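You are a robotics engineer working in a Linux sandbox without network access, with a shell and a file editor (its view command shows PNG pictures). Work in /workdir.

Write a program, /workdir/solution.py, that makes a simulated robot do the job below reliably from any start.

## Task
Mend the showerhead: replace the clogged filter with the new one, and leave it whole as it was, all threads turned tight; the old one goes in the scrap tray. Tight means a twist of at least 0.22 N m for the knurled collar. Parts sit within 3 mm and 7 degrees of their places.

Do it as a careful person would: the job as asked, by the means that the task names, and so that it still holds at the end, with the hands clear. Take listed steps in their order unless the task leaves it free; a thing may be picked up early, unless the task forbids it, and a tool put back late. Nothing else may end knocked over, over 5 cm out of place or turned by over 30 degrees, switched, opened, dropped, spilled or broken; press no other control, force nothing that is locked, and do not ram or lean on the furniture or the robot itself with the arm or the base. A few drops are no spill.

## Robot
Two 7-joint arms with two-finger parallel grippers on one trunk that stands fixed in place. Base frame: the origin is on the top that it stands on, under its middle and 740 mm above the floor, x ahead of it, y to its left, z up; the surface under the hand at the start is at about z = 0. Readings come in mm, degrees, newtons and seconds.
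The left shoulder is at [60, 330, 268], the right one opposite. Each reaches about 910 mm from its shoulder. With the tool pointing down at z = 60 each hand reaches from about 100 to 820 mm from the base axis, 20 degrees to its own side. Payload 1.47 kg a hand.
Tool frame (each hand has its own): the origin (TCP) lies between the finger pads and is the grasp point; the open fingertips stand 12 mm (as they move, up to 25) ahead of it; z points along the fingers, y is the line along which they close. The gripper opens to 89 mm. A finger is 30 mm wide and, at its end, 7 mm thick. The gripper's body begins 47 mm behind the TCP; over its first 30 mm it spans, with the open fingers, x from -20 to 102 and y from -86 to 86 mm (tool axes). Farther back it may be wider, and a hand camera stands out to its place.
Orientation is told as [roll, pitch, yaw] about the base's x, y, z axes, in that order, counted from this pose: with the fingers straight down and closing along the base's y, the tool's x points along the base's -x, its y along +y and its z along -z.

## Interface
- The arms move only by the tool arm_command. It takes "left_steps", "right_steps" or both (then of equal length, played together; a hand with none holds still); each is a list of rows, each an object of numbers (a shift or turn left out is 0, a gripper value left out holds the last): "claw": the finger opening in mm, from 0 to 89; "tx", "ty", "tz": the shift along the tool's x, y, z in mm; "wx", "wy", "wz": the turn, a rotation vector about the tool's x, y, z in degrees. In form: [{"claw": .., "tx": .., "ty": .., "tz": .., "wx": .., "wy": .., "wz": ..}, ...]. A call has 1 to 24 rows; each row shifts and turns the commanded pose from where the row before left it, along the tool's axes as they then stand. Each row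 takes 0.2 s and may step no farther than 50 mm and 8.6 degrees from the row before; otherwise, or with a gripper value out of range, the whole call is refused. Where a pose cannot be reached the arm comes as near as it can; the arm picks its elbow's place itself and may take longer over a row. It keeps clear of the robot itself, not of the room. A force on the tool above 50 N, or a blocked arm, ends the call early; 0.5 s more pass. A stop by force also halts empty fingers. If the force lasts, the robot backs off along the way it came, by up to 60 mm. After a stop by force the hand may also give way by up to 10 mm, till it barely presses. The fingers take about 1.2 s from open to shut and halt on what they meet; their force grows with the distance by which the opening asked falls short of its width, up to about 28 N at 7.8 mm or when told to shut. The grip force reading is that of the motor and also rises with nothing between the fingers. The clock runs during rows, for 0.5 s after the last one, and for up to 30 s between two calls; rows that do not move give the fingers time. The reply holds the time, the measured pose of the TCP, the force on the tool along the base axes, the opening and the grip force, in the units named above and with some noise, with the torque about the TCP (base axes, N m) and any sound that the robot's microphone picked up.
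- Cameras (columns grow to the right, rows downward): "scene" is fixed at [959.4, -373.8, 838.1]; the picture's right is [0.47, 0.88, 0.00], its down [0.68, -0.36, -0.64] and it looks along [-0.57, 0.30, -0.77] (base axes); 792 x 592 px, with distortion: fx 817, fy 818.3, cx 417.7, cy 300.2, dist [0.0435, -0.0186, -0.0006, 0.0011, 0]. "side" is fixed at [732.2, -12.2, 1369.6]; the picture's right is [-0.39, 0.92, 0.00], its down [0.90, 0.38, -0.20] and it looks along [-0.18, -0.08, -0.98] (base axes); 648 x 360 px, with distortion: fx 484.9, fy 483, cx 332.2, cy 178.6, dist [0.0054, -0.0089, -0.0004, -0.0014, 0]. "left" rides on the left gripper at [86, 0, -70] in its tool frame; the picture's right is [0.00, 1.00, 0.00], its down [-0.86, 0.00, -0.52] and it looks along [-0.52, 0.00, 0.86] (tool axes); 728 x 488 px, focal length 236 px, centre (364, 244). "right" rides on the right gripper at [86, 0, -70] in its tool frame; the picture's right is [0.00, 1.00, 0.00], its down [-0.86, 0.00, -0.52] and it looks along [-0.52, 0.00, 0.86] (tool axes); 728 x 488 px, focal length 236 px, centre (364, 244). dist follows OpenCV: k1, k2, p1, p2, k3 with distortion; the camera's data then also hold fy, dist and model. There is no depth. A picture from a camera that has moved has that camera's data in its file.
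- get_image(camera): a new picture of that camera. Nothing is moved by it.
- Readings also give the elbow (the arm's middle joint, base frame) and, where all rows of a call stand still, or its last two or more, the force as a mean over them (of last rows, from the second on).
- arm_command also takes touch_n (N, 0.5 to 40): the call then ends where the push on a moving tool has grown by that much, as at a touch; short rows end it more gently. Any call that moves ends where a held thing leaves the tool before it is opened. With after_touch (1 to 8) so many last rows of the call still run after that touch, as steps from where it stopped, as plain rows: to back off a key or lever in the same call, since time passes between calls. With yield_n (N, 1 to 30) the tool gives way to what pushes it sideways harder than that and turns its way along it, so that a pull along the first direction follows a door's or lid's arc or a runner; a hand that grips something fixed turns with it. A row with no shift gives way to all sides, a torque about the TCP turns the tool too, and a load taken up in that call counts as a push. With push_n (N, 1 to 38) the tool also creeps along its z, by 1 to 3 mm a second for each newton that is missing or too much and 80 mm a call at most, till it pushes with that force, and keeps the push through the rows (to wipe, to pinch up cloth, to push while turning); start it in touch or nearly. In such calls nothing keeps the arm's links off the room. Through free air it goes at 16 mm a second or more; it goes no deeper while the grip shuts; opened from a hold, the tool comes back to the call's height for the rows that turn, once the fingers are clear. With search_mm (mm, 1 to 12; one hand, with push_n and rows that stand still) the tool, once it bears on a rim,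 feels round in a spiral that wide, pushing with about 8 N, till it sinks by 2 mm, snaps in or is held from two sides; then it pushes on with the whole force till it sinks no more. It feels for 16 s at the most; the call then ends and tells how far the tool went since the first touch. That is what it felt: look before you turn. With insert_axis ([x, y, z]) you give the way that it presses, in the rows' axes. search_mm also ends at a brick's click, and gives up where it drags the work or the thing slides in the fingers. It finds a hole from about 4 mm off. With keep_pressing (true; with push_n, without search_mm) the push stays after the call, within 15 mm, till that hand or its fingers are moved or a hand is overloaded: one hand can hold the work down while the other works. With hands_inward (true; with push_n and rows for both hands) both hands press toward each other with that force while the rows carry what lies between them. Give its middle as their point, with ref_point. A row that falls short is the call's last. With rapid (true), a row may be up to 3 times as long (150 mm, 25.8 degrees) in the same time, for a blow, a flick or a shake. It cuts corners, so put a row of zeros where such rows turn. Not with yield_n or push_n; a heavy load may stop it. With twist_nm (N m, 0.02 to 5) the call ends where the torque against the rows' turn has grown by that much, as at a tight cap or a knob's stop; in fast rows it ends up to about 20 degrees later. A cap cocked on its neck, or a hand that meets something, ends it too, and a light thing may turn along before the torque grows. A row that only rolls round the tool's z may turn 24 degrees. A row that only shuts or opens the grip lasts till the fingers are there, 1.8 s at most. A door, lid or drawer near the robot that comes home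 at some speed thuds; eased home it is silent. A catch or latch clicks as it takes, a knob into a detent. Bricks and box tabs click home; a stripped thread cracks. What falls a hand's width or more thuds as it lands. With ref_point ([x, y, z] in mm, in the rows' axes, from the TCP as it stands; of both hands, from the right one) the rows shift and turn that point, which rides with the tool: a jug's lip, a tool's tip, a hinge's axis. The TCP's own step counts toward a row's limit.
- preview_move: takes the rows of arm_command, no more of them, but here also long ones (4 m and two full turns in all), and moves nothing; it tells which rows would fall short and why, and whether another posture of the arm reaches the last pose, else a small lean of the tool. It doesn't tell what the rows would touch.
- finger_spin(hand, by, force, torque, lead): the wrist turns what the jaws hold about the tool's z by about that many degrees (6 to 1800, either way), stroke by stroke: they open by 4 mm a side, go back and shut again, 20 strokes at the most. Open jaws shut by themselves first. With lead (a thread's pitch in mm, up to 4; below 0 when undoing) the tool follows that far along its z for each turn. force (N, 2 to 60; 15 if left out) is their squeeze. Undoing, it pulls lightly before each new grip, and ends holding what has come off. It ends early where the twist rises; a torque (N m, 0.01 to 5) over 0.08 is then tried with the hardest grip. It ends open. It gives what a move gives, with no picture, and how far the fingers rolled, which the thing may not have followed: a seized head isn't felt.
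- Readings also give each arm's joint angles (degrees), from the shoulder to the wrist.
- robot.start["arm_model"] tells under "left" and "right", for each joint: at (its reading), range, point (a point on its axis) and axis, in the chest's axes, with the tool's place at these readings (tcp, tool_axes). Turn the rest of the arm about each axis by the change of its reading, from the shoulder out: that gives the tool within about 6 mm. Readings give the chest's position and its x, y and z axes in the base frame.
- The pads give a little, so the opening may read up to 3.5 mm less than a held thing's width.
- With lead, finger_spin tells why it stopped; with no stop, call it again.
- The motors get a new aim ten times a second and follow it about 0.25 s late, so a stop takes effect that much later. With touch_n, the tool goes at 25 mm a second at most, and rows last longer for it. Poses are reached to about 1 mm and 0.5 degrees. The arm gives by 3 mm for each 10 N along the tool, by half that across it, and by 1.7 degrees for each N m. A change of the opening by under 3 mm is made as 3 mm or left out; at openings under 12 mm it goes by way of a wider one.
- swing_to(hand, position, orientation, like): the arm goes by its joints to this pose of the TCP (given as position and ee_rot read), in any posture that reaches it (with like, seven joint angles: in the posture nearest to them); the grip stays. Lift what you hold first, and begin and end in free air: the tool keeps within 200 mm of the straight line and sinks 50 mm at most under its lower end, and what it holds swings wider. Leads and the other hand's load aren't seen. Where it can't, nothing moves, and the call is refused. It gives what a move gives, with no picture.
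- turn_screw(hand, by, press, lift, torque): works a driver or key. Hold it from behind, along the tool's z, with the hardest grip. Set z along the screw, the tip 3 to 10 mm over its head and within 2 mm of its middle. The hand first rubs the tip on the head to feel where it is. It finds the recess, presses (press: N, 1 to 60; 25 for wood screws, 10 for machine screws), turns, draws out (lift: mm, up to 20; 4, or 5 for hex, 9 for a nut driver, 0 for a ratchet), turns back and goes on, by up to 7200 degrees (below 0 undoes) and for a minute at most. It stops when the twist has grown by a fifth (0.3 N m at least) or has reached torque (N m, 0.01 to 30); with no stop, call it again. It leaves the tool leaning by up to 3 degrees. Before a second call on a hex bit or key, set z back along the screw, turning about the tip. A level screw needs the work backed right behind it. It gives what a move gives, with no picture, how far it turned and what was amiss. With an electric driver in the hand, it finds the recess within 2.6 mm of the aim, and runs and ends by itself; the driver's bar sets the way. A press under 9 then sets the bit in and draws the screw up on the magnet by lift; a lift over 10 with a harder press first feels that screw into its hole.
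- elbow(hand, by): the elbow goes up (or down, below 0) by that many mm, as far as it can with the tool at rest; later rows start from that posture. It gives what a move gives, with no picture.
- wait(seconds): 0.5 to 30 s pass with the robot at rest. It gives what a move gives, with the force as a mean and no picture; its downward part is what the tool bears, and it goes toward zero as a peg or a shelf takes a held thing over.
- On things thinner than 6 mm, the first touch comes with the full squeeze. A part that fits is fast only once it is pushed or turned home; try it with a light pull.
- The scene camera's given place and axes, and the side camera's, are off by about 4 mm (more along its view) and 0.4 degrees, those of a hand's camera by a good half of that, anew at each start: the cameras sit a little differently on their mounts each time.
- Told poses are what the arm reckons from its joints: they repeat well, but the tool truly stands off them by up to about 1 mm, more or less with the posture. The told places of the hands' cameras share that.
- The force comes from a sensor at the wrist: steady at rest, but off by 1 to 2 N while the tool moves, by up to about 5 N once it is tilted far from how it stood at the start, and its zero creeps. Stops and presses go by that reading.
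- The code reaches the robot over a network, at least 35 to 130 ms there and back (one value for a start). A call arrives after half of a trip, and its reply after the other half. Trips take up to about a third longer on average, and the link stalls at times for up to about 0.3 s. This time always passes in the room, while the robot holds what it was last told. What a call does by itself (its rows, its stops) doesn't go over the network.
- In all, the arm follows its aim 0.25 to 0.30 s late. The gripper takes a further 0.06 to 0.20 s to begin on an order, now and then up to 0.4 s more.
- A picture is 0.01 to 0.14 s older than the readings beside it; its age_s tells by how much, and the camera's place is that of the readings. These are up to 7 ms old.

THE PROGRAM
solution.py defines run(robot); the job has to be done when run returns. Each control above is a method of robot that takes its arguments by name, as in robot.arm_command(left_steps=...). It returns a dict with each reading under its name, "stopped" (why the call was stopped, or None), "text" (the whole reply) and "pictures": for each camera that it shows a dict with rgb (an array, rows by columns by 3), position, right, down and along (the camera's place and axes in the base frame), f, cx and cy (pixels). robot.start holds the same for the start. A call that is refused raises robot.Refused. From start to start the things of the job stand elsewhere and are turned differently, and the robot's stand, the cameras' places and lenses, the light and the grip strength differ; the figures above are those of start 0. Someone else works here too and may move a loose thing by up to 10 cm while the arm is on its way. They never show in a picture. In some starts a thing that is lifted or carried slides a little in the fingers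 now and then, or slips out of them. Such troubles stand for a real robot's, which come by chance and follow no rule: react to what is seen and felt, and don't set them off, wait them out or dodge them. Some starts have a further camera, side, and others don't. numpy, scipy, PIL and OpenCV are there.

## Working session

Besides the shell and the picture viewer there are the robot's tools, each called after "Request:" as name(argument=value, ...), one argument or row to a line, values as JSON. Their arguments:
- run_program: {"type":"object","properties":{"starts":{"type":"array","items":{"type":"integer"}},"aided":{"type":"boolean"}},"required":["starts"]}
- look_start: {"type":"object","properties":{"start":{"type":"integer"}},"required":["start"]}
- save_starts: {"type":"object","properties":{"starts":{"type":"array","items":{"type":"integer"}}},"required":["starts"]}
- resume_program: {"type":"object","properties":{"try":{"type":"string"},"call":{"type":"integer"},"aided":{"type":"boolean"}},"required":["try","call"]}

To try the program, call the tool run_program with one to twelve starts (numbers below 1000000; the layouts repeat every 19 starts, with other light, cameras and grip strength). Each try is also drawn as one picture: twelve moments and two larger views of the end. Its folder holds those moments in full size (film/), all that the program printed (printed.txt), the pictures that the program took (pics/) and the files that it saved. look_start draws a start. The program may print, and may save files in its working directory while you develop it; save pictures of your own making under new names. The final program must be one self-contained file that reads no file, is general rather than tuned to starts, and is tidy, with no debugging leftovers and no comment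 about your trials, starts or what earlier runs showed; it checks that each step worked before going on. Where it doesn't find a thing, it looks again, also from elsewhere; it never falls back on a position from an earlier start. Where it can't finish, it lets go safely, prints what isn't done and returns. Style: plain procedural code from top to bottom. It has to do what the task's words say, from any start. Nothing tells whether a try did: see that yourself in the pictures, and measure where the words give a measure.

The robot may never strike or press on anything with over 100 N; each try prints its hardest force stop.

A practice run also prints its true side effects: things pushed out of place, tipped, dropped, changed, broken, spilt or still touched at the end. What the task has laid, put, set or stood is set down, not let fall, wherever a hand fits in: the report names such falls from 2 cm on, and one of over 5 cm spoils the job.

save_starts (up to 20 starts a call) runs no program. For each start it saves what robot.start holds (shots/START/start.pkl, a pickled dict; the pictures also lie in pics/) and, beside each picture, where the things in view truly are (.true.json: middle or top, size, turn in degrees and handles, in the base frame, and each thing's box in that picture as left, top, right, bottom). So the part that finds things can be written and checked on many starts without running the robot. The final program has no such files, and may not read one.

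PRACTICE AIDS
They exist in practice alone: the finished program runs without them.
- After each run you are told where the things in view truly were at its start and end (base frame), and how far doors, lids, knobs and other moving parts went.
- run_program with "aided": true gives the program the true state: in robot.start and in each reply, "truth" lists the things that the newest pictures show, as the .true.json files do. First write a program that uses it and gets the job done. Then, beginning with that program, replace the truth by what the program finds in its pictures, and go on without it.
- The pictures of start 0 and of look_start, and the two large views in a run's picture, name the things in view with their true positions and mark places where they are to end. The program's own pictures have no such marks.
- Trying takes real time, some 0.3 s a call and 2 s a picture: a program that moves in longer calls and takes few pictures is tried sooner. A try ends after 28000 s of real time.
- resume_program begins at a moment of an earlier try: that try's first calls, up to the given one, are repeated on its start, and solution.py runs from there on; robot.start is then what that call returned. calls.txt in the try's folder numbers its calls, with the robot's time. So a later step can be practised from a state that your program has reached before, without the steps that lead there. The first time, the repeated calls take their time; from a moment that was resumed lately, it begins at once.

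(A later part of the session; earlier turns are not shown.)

```bash
cd /workdir; cat tmp/src/50_find.py tmp/src/60_carry.py
```

```text
# ---------------------------------------------------------------- finding things

def look_around(subject=None):
    views = [look(camera, subject) for camera in job.cameras]
    map_table(views)
    return views


def somewhere(near, reach):
    """A point of the table, picked by chance."""
    places = spread(near * [1, 1, 0], reach, reach / 5)
    return places[np.argmax((map_at(job.inside, places) > 60) + job.dice.random(len(places)))]


def survey(start):
    """Finds the showerhead, the tray and the leaflet, from as many places as it takes."""
    first = [make_view(camera, picture) for camera, picture in start["pictures"].items()]
    map_table(first)
    job.head, job.leaflet = find_head(first), find_leaflet(first)
    map_obstacles()
    for attempt in range(6):
        for hand, shoulder in SHOULDER.items():
            look_toward(hand, somewhere(shoulder * [6, 0.5, 0], 350) if attempt else shoulder * [2, 0.3, 0])
        views = first + look_around()
        job.head, job.tray, job.leaflet = find_head(views), find_tray(views), find_leaflet(views)
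        map_obstacles()
        if job.head is not None and job.tray is not None:
            for name in ("collar", "face", "disc", "old filter"):
                job.parts[name].centre = seat_of(name)
            return
    raise GiveUp(f"the {'showerhead' if job.head is None else 'scrap tray'} was not found")


def seat_of(name):
    return job.head + (job.collar_height if name == "collar" else SHAPES[name].seat) * UP


def floor_at(point):
    """What a part at this point would lie on: (its name, its height)."""
    along, across = in_axes_of(job.tray, point)
    if abs(along) < 63 and abs(across) < 48:
        return "tray", TRAY_FLOOR
    return "table", PLATE_TOP * (np.linalg.norm((point - job.head)[:2]) < 58)


def tilted(tilts, count):
    return [np.cos(np.radians(t)) * UP + np.sin(np.radians(t)) * h for t in tilts for h in ring(1, 0, count)]


def resting_poses(name, point, reach, step, axes=None):
    """Guesses (centres, axis) for a part on the floor near a point: standing, upside down or lying."""
    axes = axes or [UP] + [-UP] * (name == "face") + tilted([90], 16)
    floor = point * [1, 1, 0] + floor_at(point)[1] * UP
    return [(spread(floor + support(name, axis) * UP, reach, step), axis) for axis in axes]


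def sight(name, hand, reach):
    """Measures a part in a close picture, as at rest or else as lying crooked. Raises Trouble if it does not show."""
    part, view = job.parts[name], look(hand, name)
    if part.where == "head":
        guesses = [(spread(seat_of(name), 3, 1), UP)]
        places = np.vstack([spread(seat_of(name) + z * UP, 9, 3) for z in np.arange(0, 135 - SHAPES[name].seat, 4)])
        crooked = [(places, axis) for axis in [UP] + tilted([15, 30], 8)]
    elif reach > 8:
        guesses = resting_poses(name, part.centre, reach, 2)
        crooked = resting_poses(name, part.centre, reach, 3, tilted([18, 40, 70, 110] + [160] * (name == "face"), 10))
    else:
        guesses, crooked = [(spread(part.centre, reach, 1), part.axis)], []
    score, centre, axis = best_fit(view, name, guesses, (3, 3, 0.4, 1, 1, 6))
    if score < 0.5 and crooked:
        other = best_fit(view, name, crooked + guesses, (4, 4, 4, 8, 8, 8))
        if other[0] > score + 0.1:
            score, centre, axis = other
    if score < 0.28:
        part.where, part.misses = "lost", part.misses + [part.centre]
        raise Trouble(f"the {name} is not where it was expected")
    part.centre, part.axis = centre, axis if name == "face" or "filter" in name or axis[2] > 0 else -axis
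    if part.where != "head":
        part.where = floor_at(centre)[0]


def likely_places(view, name, near, count):
    """The places of the table where this picture shows most of a part's colour, those near a point first."""
    shape = SHAPES[name]
    cue = cv2.GaussianBlur(top_view([view], shape.colour, 0.6 * shape.height, (250, 0), 950)[1], (0, 0), 10 / CELL)
    cue *= (job.inside > 0) & (stand_heights() < 60)
    if near is not None:
        cue /= 1 + (np.linalg.norm(job.cells - near[:2], axis=-1) / 350) ** 2
    peaks = (cue >= grown(cue, 28)) & (cue > 0.03)
    return [np.r_[place, 0] for place in job.cells[peaks][np.argsort(-cue[peaks])[:count]]]


def spot_part(name, views):
    """The place where the pictures together show a part best: (score, centre, axis)."""
    part, found = job.parts[name], [(0, None, None)]
    for view in views:
        for place in likely_places(view, name, part.centre, 5):
            guesses = resting_poses(name, place, 21, 3)
            scores = [part_scores(view, name, centres, axis, 6) for centres, axis in guesses]
            best = np.argmax([s.max() for s in scores])
            centre, axis = guesses[best][0][scores[best].argmax()], guesses[best][1]
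            if scores[best].max() > 0.2:
                misses = sum(np.linalg.norm(centre - miss) < 20 for miss in part.misses)
                each = [part_scores(other, name, spread(centre, 12, 2), axis).max() for other in views
                        if in_sight(other, spread(centre, 10, 10))[1].mean() > 0.7]
                found.append((sum(each) / (len(each) + 0.5) * 0.7 ** misses, centre, axis))
    return max(found, key=lambda item: item[0])


def search(name):
    """Looks for a part that is not where it was, from new places each time, until it shows."""
    part = job.parts[name]
    if part.centre is not None and np.linalg.norm((part.centre - job.head)[:2]) < 45:
        travel(job.hand, poses_at(job.head + 175 * UP, 0, job.yaws.mean())[0])
        part.where = "head"
        try:
            return sight(name, job.hand, 0)
        except Trouble:
            pass
    near = job.head if part.centre is None else part.centre
    for attempt in range(8):
        if attempt:
            for hand in SHOULDER:
                look_toward(hand, somewhere(near, 60 * attempt))
        score, centre, axis = spot_part(name, look_around(name))
        if score > (0.3 if attempt < 3 else 0.22):
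            part.where, part.centre, part.axis = floor_at(centre)[0], centre, axis
            return map_obstacles()
    raise GiveUp(f"the {name} was not found")


def check_grip(name):
    """Measures how a part sits in the fingers, where it may have slid or turned. Gives the picture."""
    part = job.parts[name]
    view = look(part.hand, name)
    places, firm = spread(view.tcp + view.tool @ part.centre, 20, 2, view.tool.T[::2]), (3, 3, 3, 0.1, 0.1, 0.1)
    score, centre, axis = best_fit(view, name, [(places, view.tool @ part.axis)], firm)
    turned = Rotation.from_euler("y", np.arange(-48, 49, 8)[:, None], degrees=True).apply(part.axis) @ view.tool.T
    other = best_fit(view, name, [(places, axis) for axis in turned], (3, 3, 3, 0.1, 6, 0.1), view.tool)
    if other[0] > score + 0.05 or other[0] > score and angle_between(other[2], axis) > 3:
        score, centre, axis = other
    if score > 0.3:
        part.centre, part.axis = (centre - view.tcp) @ view.tool, unit(axis @ view.tool * [1, 0, 1])
    return view


def calibrate():
    """Measures the showerhead's axis from several sides, and with it where the working hand's camera truly sits."""
    hand, terms, measured, views = job.hand, [], [], []
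    set_jaws(hand, 76)
    for z, yaw in [(160, job.view_yaws[0])] + [(120, yaw) for yaw in np.linspace(*job.view_yaws, 4)]:
        pose = poses_at(job.head + z * UP, 0, yaw)[0]
        if not views:
            travel(hand, pose)
        elif move(hand, raised(pose, job.aim[hand][2] - z), pose, step=10, touch_n=8):
            raise Trouble("the fingers met something at the showerhead")
        views.append(look(hand, "face"))
        guesses = [(spread(seat_of("face"), 18, 1.5), UP)]
        score, centre, _ = best_fit(views[-1], "face", guesses, (4, 4, 4, 0.1, 0.1, 0.1))
        if score < 0.35:
            raise Trouble("the spray face does not show from close by")
        terms.append(np.c_[np.eye(3)[:, :2], -views[-1].tool])
        measured.append(centre - SHAPES["face"].seat * UP)
        job.head = centre * [1, 1, 0]
    x, y, *error = np.linalg.lstsq(np.vstack(terms[1:]), np.concatenate(measured[1:]), rcond=None)[0]
    job.head, job.mount_error[hand] = np.array([x, y, 0]), job.mount_error[hand] + error
    for name, part in job.parts.items():
        if part.where == "head":
            part.centre = seat_of(name)
    rise(hand)
    map_table(views)
    map_obstacles()


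# ---------------------------------------------------------------- picking up and putting down

def opening_for(name):
    return SHAPES[name].width + 19


def way_down_costs(hand, poses, name, where):
    """What speaks against going straight down to each pose with the jaws open for a part."""
    width = opening_for(name)
    above = raised(poses, np.maximum(clear_height(poses) - lowest_finger(poses, width), 75))
    costs = np.maximum(pose_costs(hand, poses, width, (name, where)), pose_costs(hand, above, width))
    whim = job.doubt * (1 + np.cos(np.radians(poses[:, 5] + 7 * poses[:, 4] + 97 * job.doubt)))
    return costs + abs(poses[:, 4]) / 6 + whim


def grasp_poses(name, pitches, yaws):
    """Poses in which the jaws take a part across its axis; a part that leans or lies decides the yaw."""
    part, shape = job.parts[name], SHAPES[name]
    if abs(part.axis[2]) < 0.97:
        yaws = yaws + wrapped(2 * (bearing(part.axis) - yaws)) / 2
    poses = poses_at(part.centre, pitches, yaws)
    standing = abs(part.axis[2]) > 0.7
    corner = -15 * np.clip(poses[:, 4] / 45, -1, 1) * standing
    anchor = np.c_[corner, 0 * corner, 0 * corner + fingertip(shape.width) - (0 if standing else 9)]
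    poses[:, :3] -= (tool_axes(poses) @ anchor[..., None])[..., 0]
    lowest, floor = lowest_finger(poses, shape.width), part.centre[2] - support(name, part.axis)
    poses[:, 2] += np.maximum(part.centre[2] + shape.grip if standing else lowest, floor + 1) - lowest
    return poses


def setting_poses(name, centre, axis, floors, pitch, yaws):
    """Poses in which a part, held at (centre, axis) in the tool's axes, just reaches points of a floor."""
    poses = poses_at(np.repeat(floors, len(yaws), axis=0), pitch, np.tile(yaws, len(floors)))
    axes = tool_axes(poses)
    poses[:, :3] += support(name, axes[0] @ axis) * UP - axes @ centre
    return poses


def upright_pitch(axis):
    """The pitch at which a part whose axis lies so in the tool's axes stands upright."""
    return np.degrees(np.arctan2(axis[0], -axis[2]))


def free_spots(name, next_hand):
    """Free places on the mat near the showerhead that a hand reaches well, and what speaks against each."""
    taken = (height_map(3, (name,)) > 0) | (job.inside < 40) | (grown(job.mat.astype(np.uint8), 8) == 0)
    places = spread(job.head, 360, 24)
    room = CELL * map_at(cv2.distanceTransform(1 - taken.astype(np.uint8), cv2.DIST_L2, 5), places)
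    away = np.linalg.norm(places - job.head, axis=1)
    reach = np.linalg.norm((places - SHOULDER[next_hand])[:, :2], axis=1)
    costs = away / 50 + np.clip(75 - room, 0, None) / 6 + np.clip(abs(reach - 460) - 180, 0, None) / 5
    costs[(room < 45) | (away < 115)] = BLOCKED
    for spoiled in job.spoiled:
        costs[np.linalg.norm((places - spoiled)[:, :2], axis=1) < 70] = BLOCKED
    best = np.argsort(costs)[:30]
    return places[best], costs[best]


def choose_setting(name, hand, centre, axis, goal, yaw):
    """Where and how best to put down a held part: at its goal or, to take it anew, on the table. (cost, where, pose)"""
    upright, yaws = upright_pitch(axis), yaw + np.arange(-180, 180, 20)
    options = []
    if goal == "head" and hand == job.hand and abs(upright) < 32:
        options.append((0, "head", upright, [seat_of(name) - SHAPES[name].height / 2 * UP], [0]))
    if goal == "tray":
        floors = job.tray * [1, 1, 0] + TRAY_FLOOR * UP + np.outer([0, -20, 20], heading(job.tray[2]))
        options += [(min(abs(pitch - upright) / 3, 12), "tray", pitch, floors, [0, 3, 3])
                    for pitch in (upright, 0, -20, -40, 20, 40) if -50 < pitch < 68]
    for tilt, penalty in ((0, 0), (90, 40), (-90, 40), (180, 80)):
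        if -50 < wrapped(upright + tilt) < 68:
            options.append((penalty + 40 * (goal != "table"), "table", wrapped(upright + tilt), None, None))
    best = (BLOCKED, None, None)
    for penalty, where, pitch, floors, floor_costs in sorted(options, key=lambda option: option[0]):
        if penalty >= best[0]:
            break
        if where == "table":
            floors, floor_costs = free_spots(name, OTHER[hand] if goal == "tray" else job.hand)
        poses = setting_poses(name, centre, axis, floors, pitch, yaws)
        poses[:, 2] += np.maximum(floors[0][2] + 0.5 - lowest_finger(poses, SHAPES[name].width), 0)
        costs = way_down_costs(hand, poses, name, where)
        costs += penalty + np.repeat(floor_costs, len(yaws)) + abs(poses[:, 5] - yaw) / 40
        if costs.min() < best[0]:
            best = costs.min(), where, poses[costs.argmin()]
    return best


def choose_grasp(name, goal, hands):
    """The grasp from which a part best gets on toward its goal: (cost, hand, pose)."""
    part, options = job.parts[name], []
    for hand in hands:
        for pitch in (0, 15, -15, 30, -30, 45, -40, 58):
            poses = grasp_poses(name, pitch, part.yaw + np.arange(-180, 180, 15))
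            costs = way_down_costs(hand, poses, name, part.where) + 2 * (hand != job.hand)
            costs += abs(wrapped(poses[:, 5] - part.yaw)) / 40
            sides = np.sign(np.round(heading(poses[:, 5]) @ part.axis / 0.4))
            for side in np.unique(sides):
                i = np.argmin(costs + BLOCKED * (sides != side))
                options.append((costs[i], hand, poses[i]))
    best = (BLOCKED, None, None)
    for cost, hand, pose in sorted(options, key=lambda option: option[0]):
        if cost >= best[0]:
            break
        axes = tool_axes(pose)
        cost += choose_setting(name, hand, (part.centre - pose[:3]) @ axes, part.axis @ axes, goal, pose[5])[0]
        if cost < best[0]:
            best = cost, hand, pose
    return best


def pick(name, goal):
    """Takes a part: looks at it from above, goes down around it, looks again, shuts the jaws and lifts it."""
    part, opening = job.parts[name], opening_for(name)
    _, hand, pose = choose_grasp(name, goal, [job.hand] if part.where == "head" else SHOULDER)
    if hand is None:
        map_table([look(camera) for camera in job.cameras])
        map_obstacles()
        raise Trouble(f"there is no room to take the {name}")
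    set_jaws(hand, opening)
    travel(hand, raised(pose, max(clear_height(pose) - lowest_finger(pose, opening), 40)), pose)
    centre, axis = part.centre, part.axis
    sight(name, hand, 24)
    if np.linalg.norm(part.centre - centre) > 15 or angle_between(part.axis, axis) > 25:
        raise Trouble(f"the {name} lies otherwise than was thought")
    pose = grasp_poses(name, pose[4], pose[5:])[0]
    move(hand, raised(pose, job.aim[hand][2] - pose[2]))
    if move(hand, pose, step=5, touch_n=5):
        if job.aim[hand][2] > pose[2] + 3:
            raise Trouble(f"the fingers met something on the way to the {name}")
        move(hand, raised(job.aim[hand], 1))
    if part.where != "head":
        sight(name, hand, 6)
    pose = tool_pose(hand)
    centre, axis = (part.centre - pose[:3]) @ tool_axes(pose), part.axis @ tool_axes(pose)
    if np.linalg.norm((grasp_poses(name, pose[4], pose[5:])[0] - pose)[:2]) > 3.5:
        raise Trouble(f"the {name} has moved")
    width = set_jaws(hand, 0)
    if not -4 < width - SHAPES[name].width < 7:
        set_jaws(hand, opening)
        raise Trouble(f"the jaws did not shut on the {name}")
    part.where, part.hand, part.width, part.yaw = "hand", hand, width, pose[5]
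    part.centre, part.axis = centre * [1, 0, 1], unit(axis * [1, 0, 1])
    rise(hand)


def let_go(name, where):
    """Opens the jaws, looks whether the part has stayed, and takes the hand up."""
    part = job.parts[name]
    leave(name, where)
    part.yaw = job.aim[part.hand][5]
    set_jaws(part.hand, opening_for(name))
    sight(name, part.hand, 24)
    rise(part.hand)


def hover(name, pose):
    """Takes a held part to a clear height above a pose in which it is to be put down."""
    part = job.parts[name]
    bottom = pose[2] + (tool_axes(pose) @ part.centre)[2] - support(name, tool_axes(pose) @ part.axis)
    travel(part.hand, raised(pose, clear_height(pose) - min(bottom, lowest_finger(pose, part.width))), pose)


def set_down(name, where, pose):
    """Lowers a held part onto the table or into the tray until it touches, if the place is as it was thought to be."""
    part = job.parts[name]
    hand, centre, axis = part.hand, part.centre, part.axis
    floor = (pose[:3] + tool_axes(pose) @ centre) * [1, 1, 0] + (where == "tray") * TRAY_FLOOR * UP
    hover(name, pose)
    view = check_grip(name)
    if where == "tray":
        tray = find_tray([view] + [look(camera) for camera in job.cameras if camera not in SHOULDER], job.tray, 144)
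        if tray is not None and np.linalg.norm((tray - job.tray)[:2]) > 12:
            job.tray = tray
            raise Trouble("the scrap tray has been moved")
    else:
        pixels, seen = in_sight(view, spread(floor, 32, 4))
        if ((sample(colour_map(view, "mat"), pixels) < 0.15) & seen).mean() > 0.15:
            job.spoiled.append(floor)
            raise Trouble("something lies on the place")
    if np.linalg.norm(part.centre - centre) > 4 or angle_between(part.axis, axis) > 5:
        raise Trouble(f"the {name} has slid in the fingers")
    move(hand, raised(pose, 25), step=20)
    move(hand, raised(pose, -10), step=2.5, touch_n=4)
    if job.aim[hand][2] > pose[2] + 12:
        job.spoiled.append(floor)
        raise Trouble(f"the {name} met something on the way down")
    let_go(name, where)


def insert(name, pose):
    """Lowers a held part into the showerhead, centred on the part below it, until it is felt to be on its seat."""
    part, hand = job.parts[name], job.hand
    below = SHAPES[name].below
    mouth = job.parts[below].centre if below else job.head
    seat = seat_of(name)[2]
    hover(name, pose)
    for shift in [np.zeros(3), np.zeros(3), *(1.8 * ring(1, 0, 4)), *(3.2 * ring(1, 0, 6))]:
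        check_grip(name)
        if abs(upright_pitch(part.axis) - pose[4]) > 8:
            raise Trouble(f"the {name} has turned in the fingers")
        floors = [place * [1, 1, 0] + (z - SHAPES[name].height / 2) * UP
                  for place, z in ((mouth + shift, SHAPES[name].entry + 5), ((mouth + job.head) / 2 + shift / 2, seat - 4))]
        above, home = setting_poses(name, part.centre, part.axis, floors, upright_pitch(part.axis), pose[5:])
        move(hand, raised(above, max(job.aim[hand][2] - above[2], 0)), above, step=15)
        entered = raised(above, -12)
        move(hand, entered, home, step=2, touch_n=6)
        if part_pose(name)[0][2] < seat + 3.5:
            return let_go(name, "head")
        rise(hand)
    raise Trouble(f"the {name} does not go in")


def has_arrived(name, goal):
    part = job.parts[name]
    if part.where == goal == "head":
        return np.linalg.norm(part.centre - seat_of(name)) < 3.5 and angle_between(part.axis, UP) < 7
    return part.where == goal


def bring(name, goal):
    """Gets a part to the "table", the "tray" or the "head", by way of the table if it must be taken anew."""
    part = job.parts[name]
    for _ in range(5):
        if part.where == "lost":
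            search(name)
        if has_arrived(name, goal):
            return
        if part.where != "hand":
            pick(name, goal)
        _, where, pose = choose_setting(name, part.hand, part.centre, part.axis, goal, part.yaw)
        if where is None:
            raise Trouble(f"there is no room to put down the {name}")
        if where == "head":
            insert(name, pose)
        else:
            set_down(name, where, pose)
    raise Trouble(f"the {name} does not get to the {goal}")
```

```bash
cd /workdir; cat tmp/src/70_job.py tmp/debug_tail.py tmp/build.sh tmp/ed.py tmp/dev.py; ls tmp runs
```

```text
# ---------------------------------------------------------------- the collar's thread

def turning_pose(yaw, lower=0.0):
    shape = SHAPES["collar"]
    return poses_at(job.head + (job.collar_height + shape.grip + fingertip(shape.width) - lower) * UP, 0, yaw)[0]


def choose_hand():
    """Picks the hand that works at the showerhead, and the yaws between which it has room to turn the collar."""
    yaws, options = np.arange(0, 360, 10), []
    for hand in SHOULDER:
        job.hand = hand
        poses = np.array([turning_pose(yaw) for yaw in yaws])
        above = np.maximum(*(pose_costs(hand, raised(poses, z), 76, ("head",)) for z in (27, 65)))
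        costs = np.maximum(pose_costs(hand, poses, STROKE_OPENING, ("head",)), above)
        errands = sum(min(choose_grasp(name, goal, hands)[0], 80)
                      for name, goal, hands in (("old filter", "tray", [hand]), ("new filter", "head", SHOULDER)))
        for stroke, penalty in ((120, 0), (90, 4), (60, 10), (40, 20)):
            for i, yaw in enumerate(yaws):
                window = np.roll(costs, -i)[:stroke // 10 + 1]
                options.append((2 * window.max() + window.mean() + penalty + errands / 8, hand, yaw, stroke, above))
    cost, job.hand, yaw, stroke, above = min(options, key=lambda option: option[0])
    if cost >= BLOCKED:
        look_toward(job.hand, job.head)
        look_around()
        map_obstacles()
        raise Trouble("neither hand has room to turn the collar")
    job.yaws = np.array([yaw, yaw + stroke], float)
    job.view_yaws = [end + way * 10 * np.cumprod(above[(int(end) // 10 + way * np.arange(1, 7)) % 36] < 3).sum()
                     for end, way in zip(job.yaws, (-1, 1))]
    for part in job.parts.values():
        part.yaw = job.yaws.mean()


def reach_collar(yaw):
    pose = turning_pose(yaw)
    set_jaws(job.hand, STROKE_OPENING)
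    travel(job.hand, raised(pose, 55), pose)
    if move(job.hand, pose, step=5, touch_n=6):
        raise Trouble("the fingers met something on the way to the collar")


def grip_collar(yaw):
    """Opens the jaws around the collar, turns them to a yaw and shuts them. Gives the twist read while they are open."""
    move(job.hand, turning_pose(yaw), claw=STROKE_OPENING)
    rest = job.reading[job.hand + "_torque"][2]
    if abs(set_jaws(job.hand, 0) - SHAPES["collar"].width) > 4:
        raise Trouble("the jaws did not shut on the collar")
    return rest


def unscrew():
    """Undoes the collar stroke by stroke until a light pull lifts it, and keeps it in the hand."""
    (low, high), hand, collar = job.yaws, job.hand, job.parts["collar"]
    rise_per_stroke = THREAD_PITCH * (high - low) / 360
    reach_collar(low)
    for _ in range(int(2600 / (high - low))):
        grip_collar(low)
        job.collar_height = min(job.collar_height + rise_per_stroke, THREAD_START)
        move(hand, turning_pose(high))
        if job.collar_height > THREAD_START - 1 and not move(hand, turning_pose(high, -10), step=2, touch_n=5):
            shape = SHAPES["collar"]
            collar.where, collar.hand, collar.width, collar.yaw = "hand", hand, shape.width, high
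            collar.centre, collar.axis = (fingertip(shape.width) + shape.grip) * UP, -UP
            job.collar_height = THREAD_START
            return check_hold(hand)
    raise Trouble("the collar does not come off")


def screw_on():
    """Turns the collar down until the twist rises, then tightens it in small steps, reading the twist after each."""
    (low, high), hand = job.yaws, job.hand
    reach_collar(high)
    for _ in range(int(1900 / (high - low))):
        grip_collar(high)
        end = turning_pose(low, 1 + THREAD_PITCH * (high - low) / 360)
        stopped = move(hand, turning_pose(high, 1), end, twist_nm=0.28)
        descent = THREAD_PITCH * (high - job.aim[hand][5]) / 360
        job.collar_height = max(job.collar_height - descent, SHAPES["collar"].seat)
        if stopped:
            break
    rest, twists = grip_collar(high), [0, 0]
    for yaw in np.arange(high - 3, low, -3):
        move(hand, turning_pose(yaw))
        twists.append(abs(job.reading[hand + "_torque"][2] - rest))
        if min(twists[-2:]) > TIGHT:
            break
    set_jaws(hand, STROKE_OPENING)
    rise(hand)
    if sorted(twists)[-2] < 0.3:
        raise Trouble("the collar does not get tight")
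    print(f"The collar is tightened with {max(twists):.2f} N m.")


def check_whole():
    """Looks whether the face and the collar sit where they did at first."""
    job.collar_height = SHAPES["collar"].seat
    for name in ("face", "collar"):
        job.parts[name].where = "head"
        sight(name, job.hand, 0)
        if not has_arrived(name, "head"):
            raise Trouble(f"the {name} does not sit in its place")


# ---------------------------------------------------------------- the job

def begin(robot, start):
    vars(job).clear()
    job.robot, job.reading, job.dice, job.doubt = robot, dict(start), np.random.default_rng(0), 0
    job.head = job.tray = job.leaflet = None
    job.collar_height = SHAPES["collar"].seat
    job.parts = {name: SimpleNamespace(where="head", centre=None, axis=UP, yaw=0, misses=[]) for name in SHAPES}
    job.parts["new filter"].where = "lost"
    job.cells, job.mat, job.spoiled = cell_centres(), np.zeros((CELLS, CELLS), bool), []
    job.cameras, job.aim, job.mount, job.mount_error = list(start["pictures"]), {}, {}, {}
    for hand in SHOULDER:
        pose, picture = tool_pose(hand), start["pictures"][hand]
        axes = np.array([picture["right"], picture["down"], picture["along"]])
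        job.mount[hand] = (picture["position"] - pose[:3]) @ tool_axes(pose), axes @ tool_axes(pose)
        job.aim[hand], job.mount_error[hand] = pose, np.zeros(3)


def get_clear():
    """Opens empty jaws that are shut on something, and takes both hands up from the parts."""
    for hand in SHOULDER:
        if not held_by(hand) and job.reading[hand + "_finger_force"] > 8 and job.reading[hand + "_width"] > 4:
            set_jaws(hand, min(job.reading[hand + "_width"] + 12, 89))
        if job.head is not None:
            rise(hand)


def persist(tries, step, *arguments):
    """Does a step, and after any trouble gets clear and does it again, each time less bound to its first choices."""
    for attempt in range(tries):
        job.doubt = attempt / 2
        try:
            if attempt:
                get_clear()
            return step(*arguments)
        except Trouble as trouble:
            print(f"Trouble: {trouble}.")
            reason = trouble
    raise GiveUp(reason)


def withdraw():
    """Sets down what a hand still holds, and takes both hands high up."""
    for hand in SHOULDER:
        try:
            if held_by(hand):
                persist(3, bring, held_by(hand), "table")
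        except GiveUp:
            if held_by(hand):
                leave(held_by(hand), "lost")
                move(hand, raised(job.aim[hand], -job.aim[hand][2]), step=5, touch_n=4)
    persist(3, get_clear)
    for hand in SHOULDER:
        if job.aim[hand][2] < 280:
            look_toward(hand, job.head)


def run(robot):
    begin(robot, robot.start)
    steps = [("finding the showerhead and the tray", 1, survey, robot.start),
             ("finding the new filter", 3, search, "new filter"),
             ("choosing a hand", 4, choose_hand),
             ("measuring the showerhead", 3, calibrate),
             ("undoing the collar", 4, unscrew),
             ("laying the collar aside", 15, bring, "collar", "table"),
             ("laying the spray face aside", 15, bring, "face", "table"),
             ("laying the diffuser disc aside", 15, bring, "disc", "table"),
             ("putting the clogged filter in the scrap tray", 15, bring, "old filter", "tray"),
             ("putting the new filter in", 20, bring, "new filter", "head"),
             ("putting the diffuser disc back", 20, bring, "disc", "head"),
             ("putting the spray face back", 20, bring, "face", "head"),
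             ("putting the collar back", 20, bring, "collar", "head"),
             ("tightening the collar", 3, screw_on),
             ("checking the showerhead", 2, check_whole)]
    try:
        while steps:
            persist(*steps[0][1:])
            steps.pop(0)
    except GiveUp as reason:
        print(f"Stopped, as {reason}. Not done: {'; '.join(step[0] for step in steps)}.")
    try:
        withdraw()
    except (Trouble, GiveUp) as reason:
        print(f"The hands are not clear: {reason}.")
    if not steps:
        print("The new filter is in, the showerhead is whole and tight, and the clogged filter is in the scrap tray.")


# ================================================================ development logging only
import time as _time
_NAMES = {"collar": "knurled collar", "face": "spray face", "disc": "diffuser disc", "old filter": "clogged filter", "new filter": "new filter"}
_D = SimpleNamespace(truth=[], pics=0, calls=0, score=0, t=0)
def _true(name):
    for t in _D.truth:
        if t["name"] == _NAMES[name]: return t
def _tt(name):
    t = _true(name)
    return "" if t is None else f"TRUE {t['centre']} tilt {t['tilt']} yaw {t['yaw']}"
def _f(v, n=1): return np.round(np.asarray(v, float), n).tolist()
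class _Robot:
    def __init__(self, robot): self._r = robot; self.start = robot.start; self.Refused = robot.Refused
    def __getattr__(self, name):
        def call(**k):
            r = getattr(self._r, name)(**k); _D.calls += 1; _D.t = r.get("t", _D.t)
            if name == "get_image": _D.pics += 1; _D.truth = r.get("truth", [])
            if name == "preview_move" and "every row" not in r["text"]: print("      preview:", r["text"][:300].replace("\n", " "))
            ex = {k: v for k, v in r.items() if not k.startswith(("left_", "right_", "chest", "text", "truth", "pictures", "stopped", "t")) and "allow" not in k}
            if ex and name not in ("preview_move", "elbow") and "as much as was asked" not in str(ex): print("      extra:", name, str(ex)[:300])
            return r
        return call
def _wrap(fn, before=None, after=None):
    old = globals()[fn]
    def new(*a, **k):
        if before: before(*a, **k)
        r = old(*a, **k)
        if after: after(r, *a, **k)
        return r
    new.__name__ = fn; globals()[fn] = new
def _tag(): return f"[c{_D.calls} p{_D.pics} t{_D.t:.0f}]"
def _bf(r, *a, **k): _D.scores = getattr(_D, "scores", []) + [round(float(r[0]), 2)]
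_wrap("best_fit", after=_bf)
def _sc():
    s, _D.scores = getattr(_D, "scores", []), []
    return s
def _s0(*a, **k): _sc()
def _sight(r, name, hand, reach):
    p = job.parts[name]; print("   sight", _tag(), name, hand, _sc(), p.where, _f(p.centre), _f(p.axis, 2), _tt(name))
_wrap("sight", _s0, _sight)
def _cg0(name): _sc(); _D.prev = job.parts[name].centre.copy(), job.parts[name].axis.copy()
def _cg(r, name):
    p = job.parts[name]; print("   grip ", _tag(), name, _sc(), "in hand", _f(p.centre), round(upright_pitch(p.axis), 1), "change", _f(p.centre - _D.prev[0]), "->", _f(part_pose(name)[0]), _tt(name))
_wrap("check_grip", _cg0, _cg)
_wrap("persist", lambda n, step, *a: print("==", _tag(), step.__name__, [x for x in a if isinstance(x, str)], "cpu", round(_time.process_time())))
_wrap("travel", after=lambda r, hand, goal, then=None: print("   travel", _tag(), hand, _f(goal, 0), "off", _f(tool_pose(hand) - job.aim[hand]), "j", _f(job.reading[hand + "_joint angles"], 0), "elb", round(np.linalg.norm(job.reading[hand + "_elbow"] - arm_model(hand, job.aim[hand][None])[0][0, 2, :3]))))
_wrap("make_way", after=lambda r, hand, path: print("   make_way", hand, _f(job.aim[hand], 0)))
_wrap("choose_hand", after=lambda r: print("   hand", job.hand, job.yaws, _f(job.view_yaws)))
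_wrap("survey", after=lambda r, s: print("   head", _f(job.head), "tray", _f(job.tray), "leaflet", None if job.leaflet is None else _f(job.leaflet), job.cameras))
_wrap("calibrate", _s0, lambda r: print("   head", _f(job.head), "error", _f(job.mount_error[job.hand], 2), _sc(), _tt("face")))
_wrap("spot_part", after=lambda r, name, v: print("   spot", _tag(), name, round(float(r[0]), 2), r[1] is not None and (_f(r[1]), _f(r[2], 2))))
def _mv(r, hand, *c, **k):
    if k.get("touch_n") or k.get("twist_nm") or getattr(_D, "all", 0):
        n = held_by(hand)
        print("      move", _tag(), r, _f(tool_pose(hand)), "goal", _f(c[-1]), "F", job.reading[hand + "_wrist_force"], "T", job.reading[hand + "_torque"], "w", job.reading[hand + "_width"], _f(part_pose(n)[0]) if n else "")
_wrap("move", after=_mv)
_run = run
def run(robot):
    _run(_Robot(robot))
    print("END", _tag(), "cpu", round(_time.process_time()))
#!/bin/bash
cd /workdir
cat tmp/src/[0-9]*.py > solution.py
for f in "$@"; do cat tmp/$f.py >> solution.py; done
python3 -m py_compile solution.py && python3 -m pyflakes solution.py 2>/dev/null | head; wc -l solution.py
H,P,S,M,F,C,J=['/workdir/tmp/src/'+n+'.py' for n in ('10_head','20_plan','30_see','40_move','50_find','60_carry','70_job')]
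DBG='/workdir/tmp/debug_tail.py'
def sub(f,a,b):
    s=open(f).read(); assert s.count(a)>=1,(f,a); assert s.count(a)==1,('many',f,a); open(f,'w').write(s.replace(a,b))
def func(f,name,text):
    s=open(f).read(); i=s.index('def '+name+'('); j=s.find('\n\n\n',i); j=len(s.rstrip('\n')) if j<0 else j
    open(f,'w').write(s[:i]+text.strip('\n')+s[j:])
import sys,os,glob,json,pickle,time,re
sys.path.insert(0,'/workdir/tmp')
exec(''.join(open(f).read() for f in sorted(glob.glob('/workdir/tmp/src/[0-9]*.py'))))
import geo
def truth_of(s):
    T={}
    for f in glob.glob(f'shots/{s}/pics/*.true.json'):
        for x in json.load(open(f))['things']: T[x['name']]=x
    return T
def draw(im,view,name,centre,axis,col=(0,0,255),sc=1):
    p,_,_=outline(name,centre,axis,view.eye,1.5)
    uv,ok=in_sight(view,centre+p)
    for (u,v),o in zip((uv+.5)*sc-.5,ok):
        if o and 0<=v<im.shape[0]-1 and 0<=u<im.shape[1]-1: im[int(round(v)),int(round(u))]=col
def crop(view,name,centre,axis,txt='',half=60,sc=3):
    im=cv2.resize(np.clip(view.rgb[:,:,::-1]*1.2,0,255).astype(np.uint8),None,fx=sc,fy=sc,interpolation=cv2.INTER_CUBIC)
    draw(im,view,name,centre,axis,sc=sc)
    u,v=(project(view,centre)[0]*sc).astype(int); h=half*sc
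    im=cv2.copyMakeBorder(im,h,h,h,h,0); u=min(max(u,0),im.shape[1]-2*h); v=min(max(v,0),im.shape[0]-2*h)
    im=im[v:v+2*h,u:u+2*h].copy(); cv2.putText(im,txt,(3,12),0,.42,(0,255,255),1); return im
def sheet(ims,cols,out):
    while len(ims)%cols: ims.append(np.zeros_like(ims[0]))
    cv2.imwrite(out,np.vstack([np.hstack(ims[i:i+cols]) for i in range(0,len(ims),cols)]))
runs:
002_start2
003_start2
004_start2
005_start2
006_start2
007_start0
008_start0
009_start0
010_start0
011_start0
012_start0
013_start0
014_start0
015_start0
016_start0
017_start0
017_start2

tmp:
a.png
b.png
build.sh
debug_tail.py
dev.py
ed.py
g1.py
g2.py
g3.py
g4.py
geo.py
lib.py
m.py
m0.png
m1.png
m2.png
m3.png
mont.py
src
t_col.py
t_dims.py
t_dims2.py
t_fit.py
t_inhand.py
t_kin.py
t_mask.py
t_plan.py
t_start.py
t_tcp.py
```

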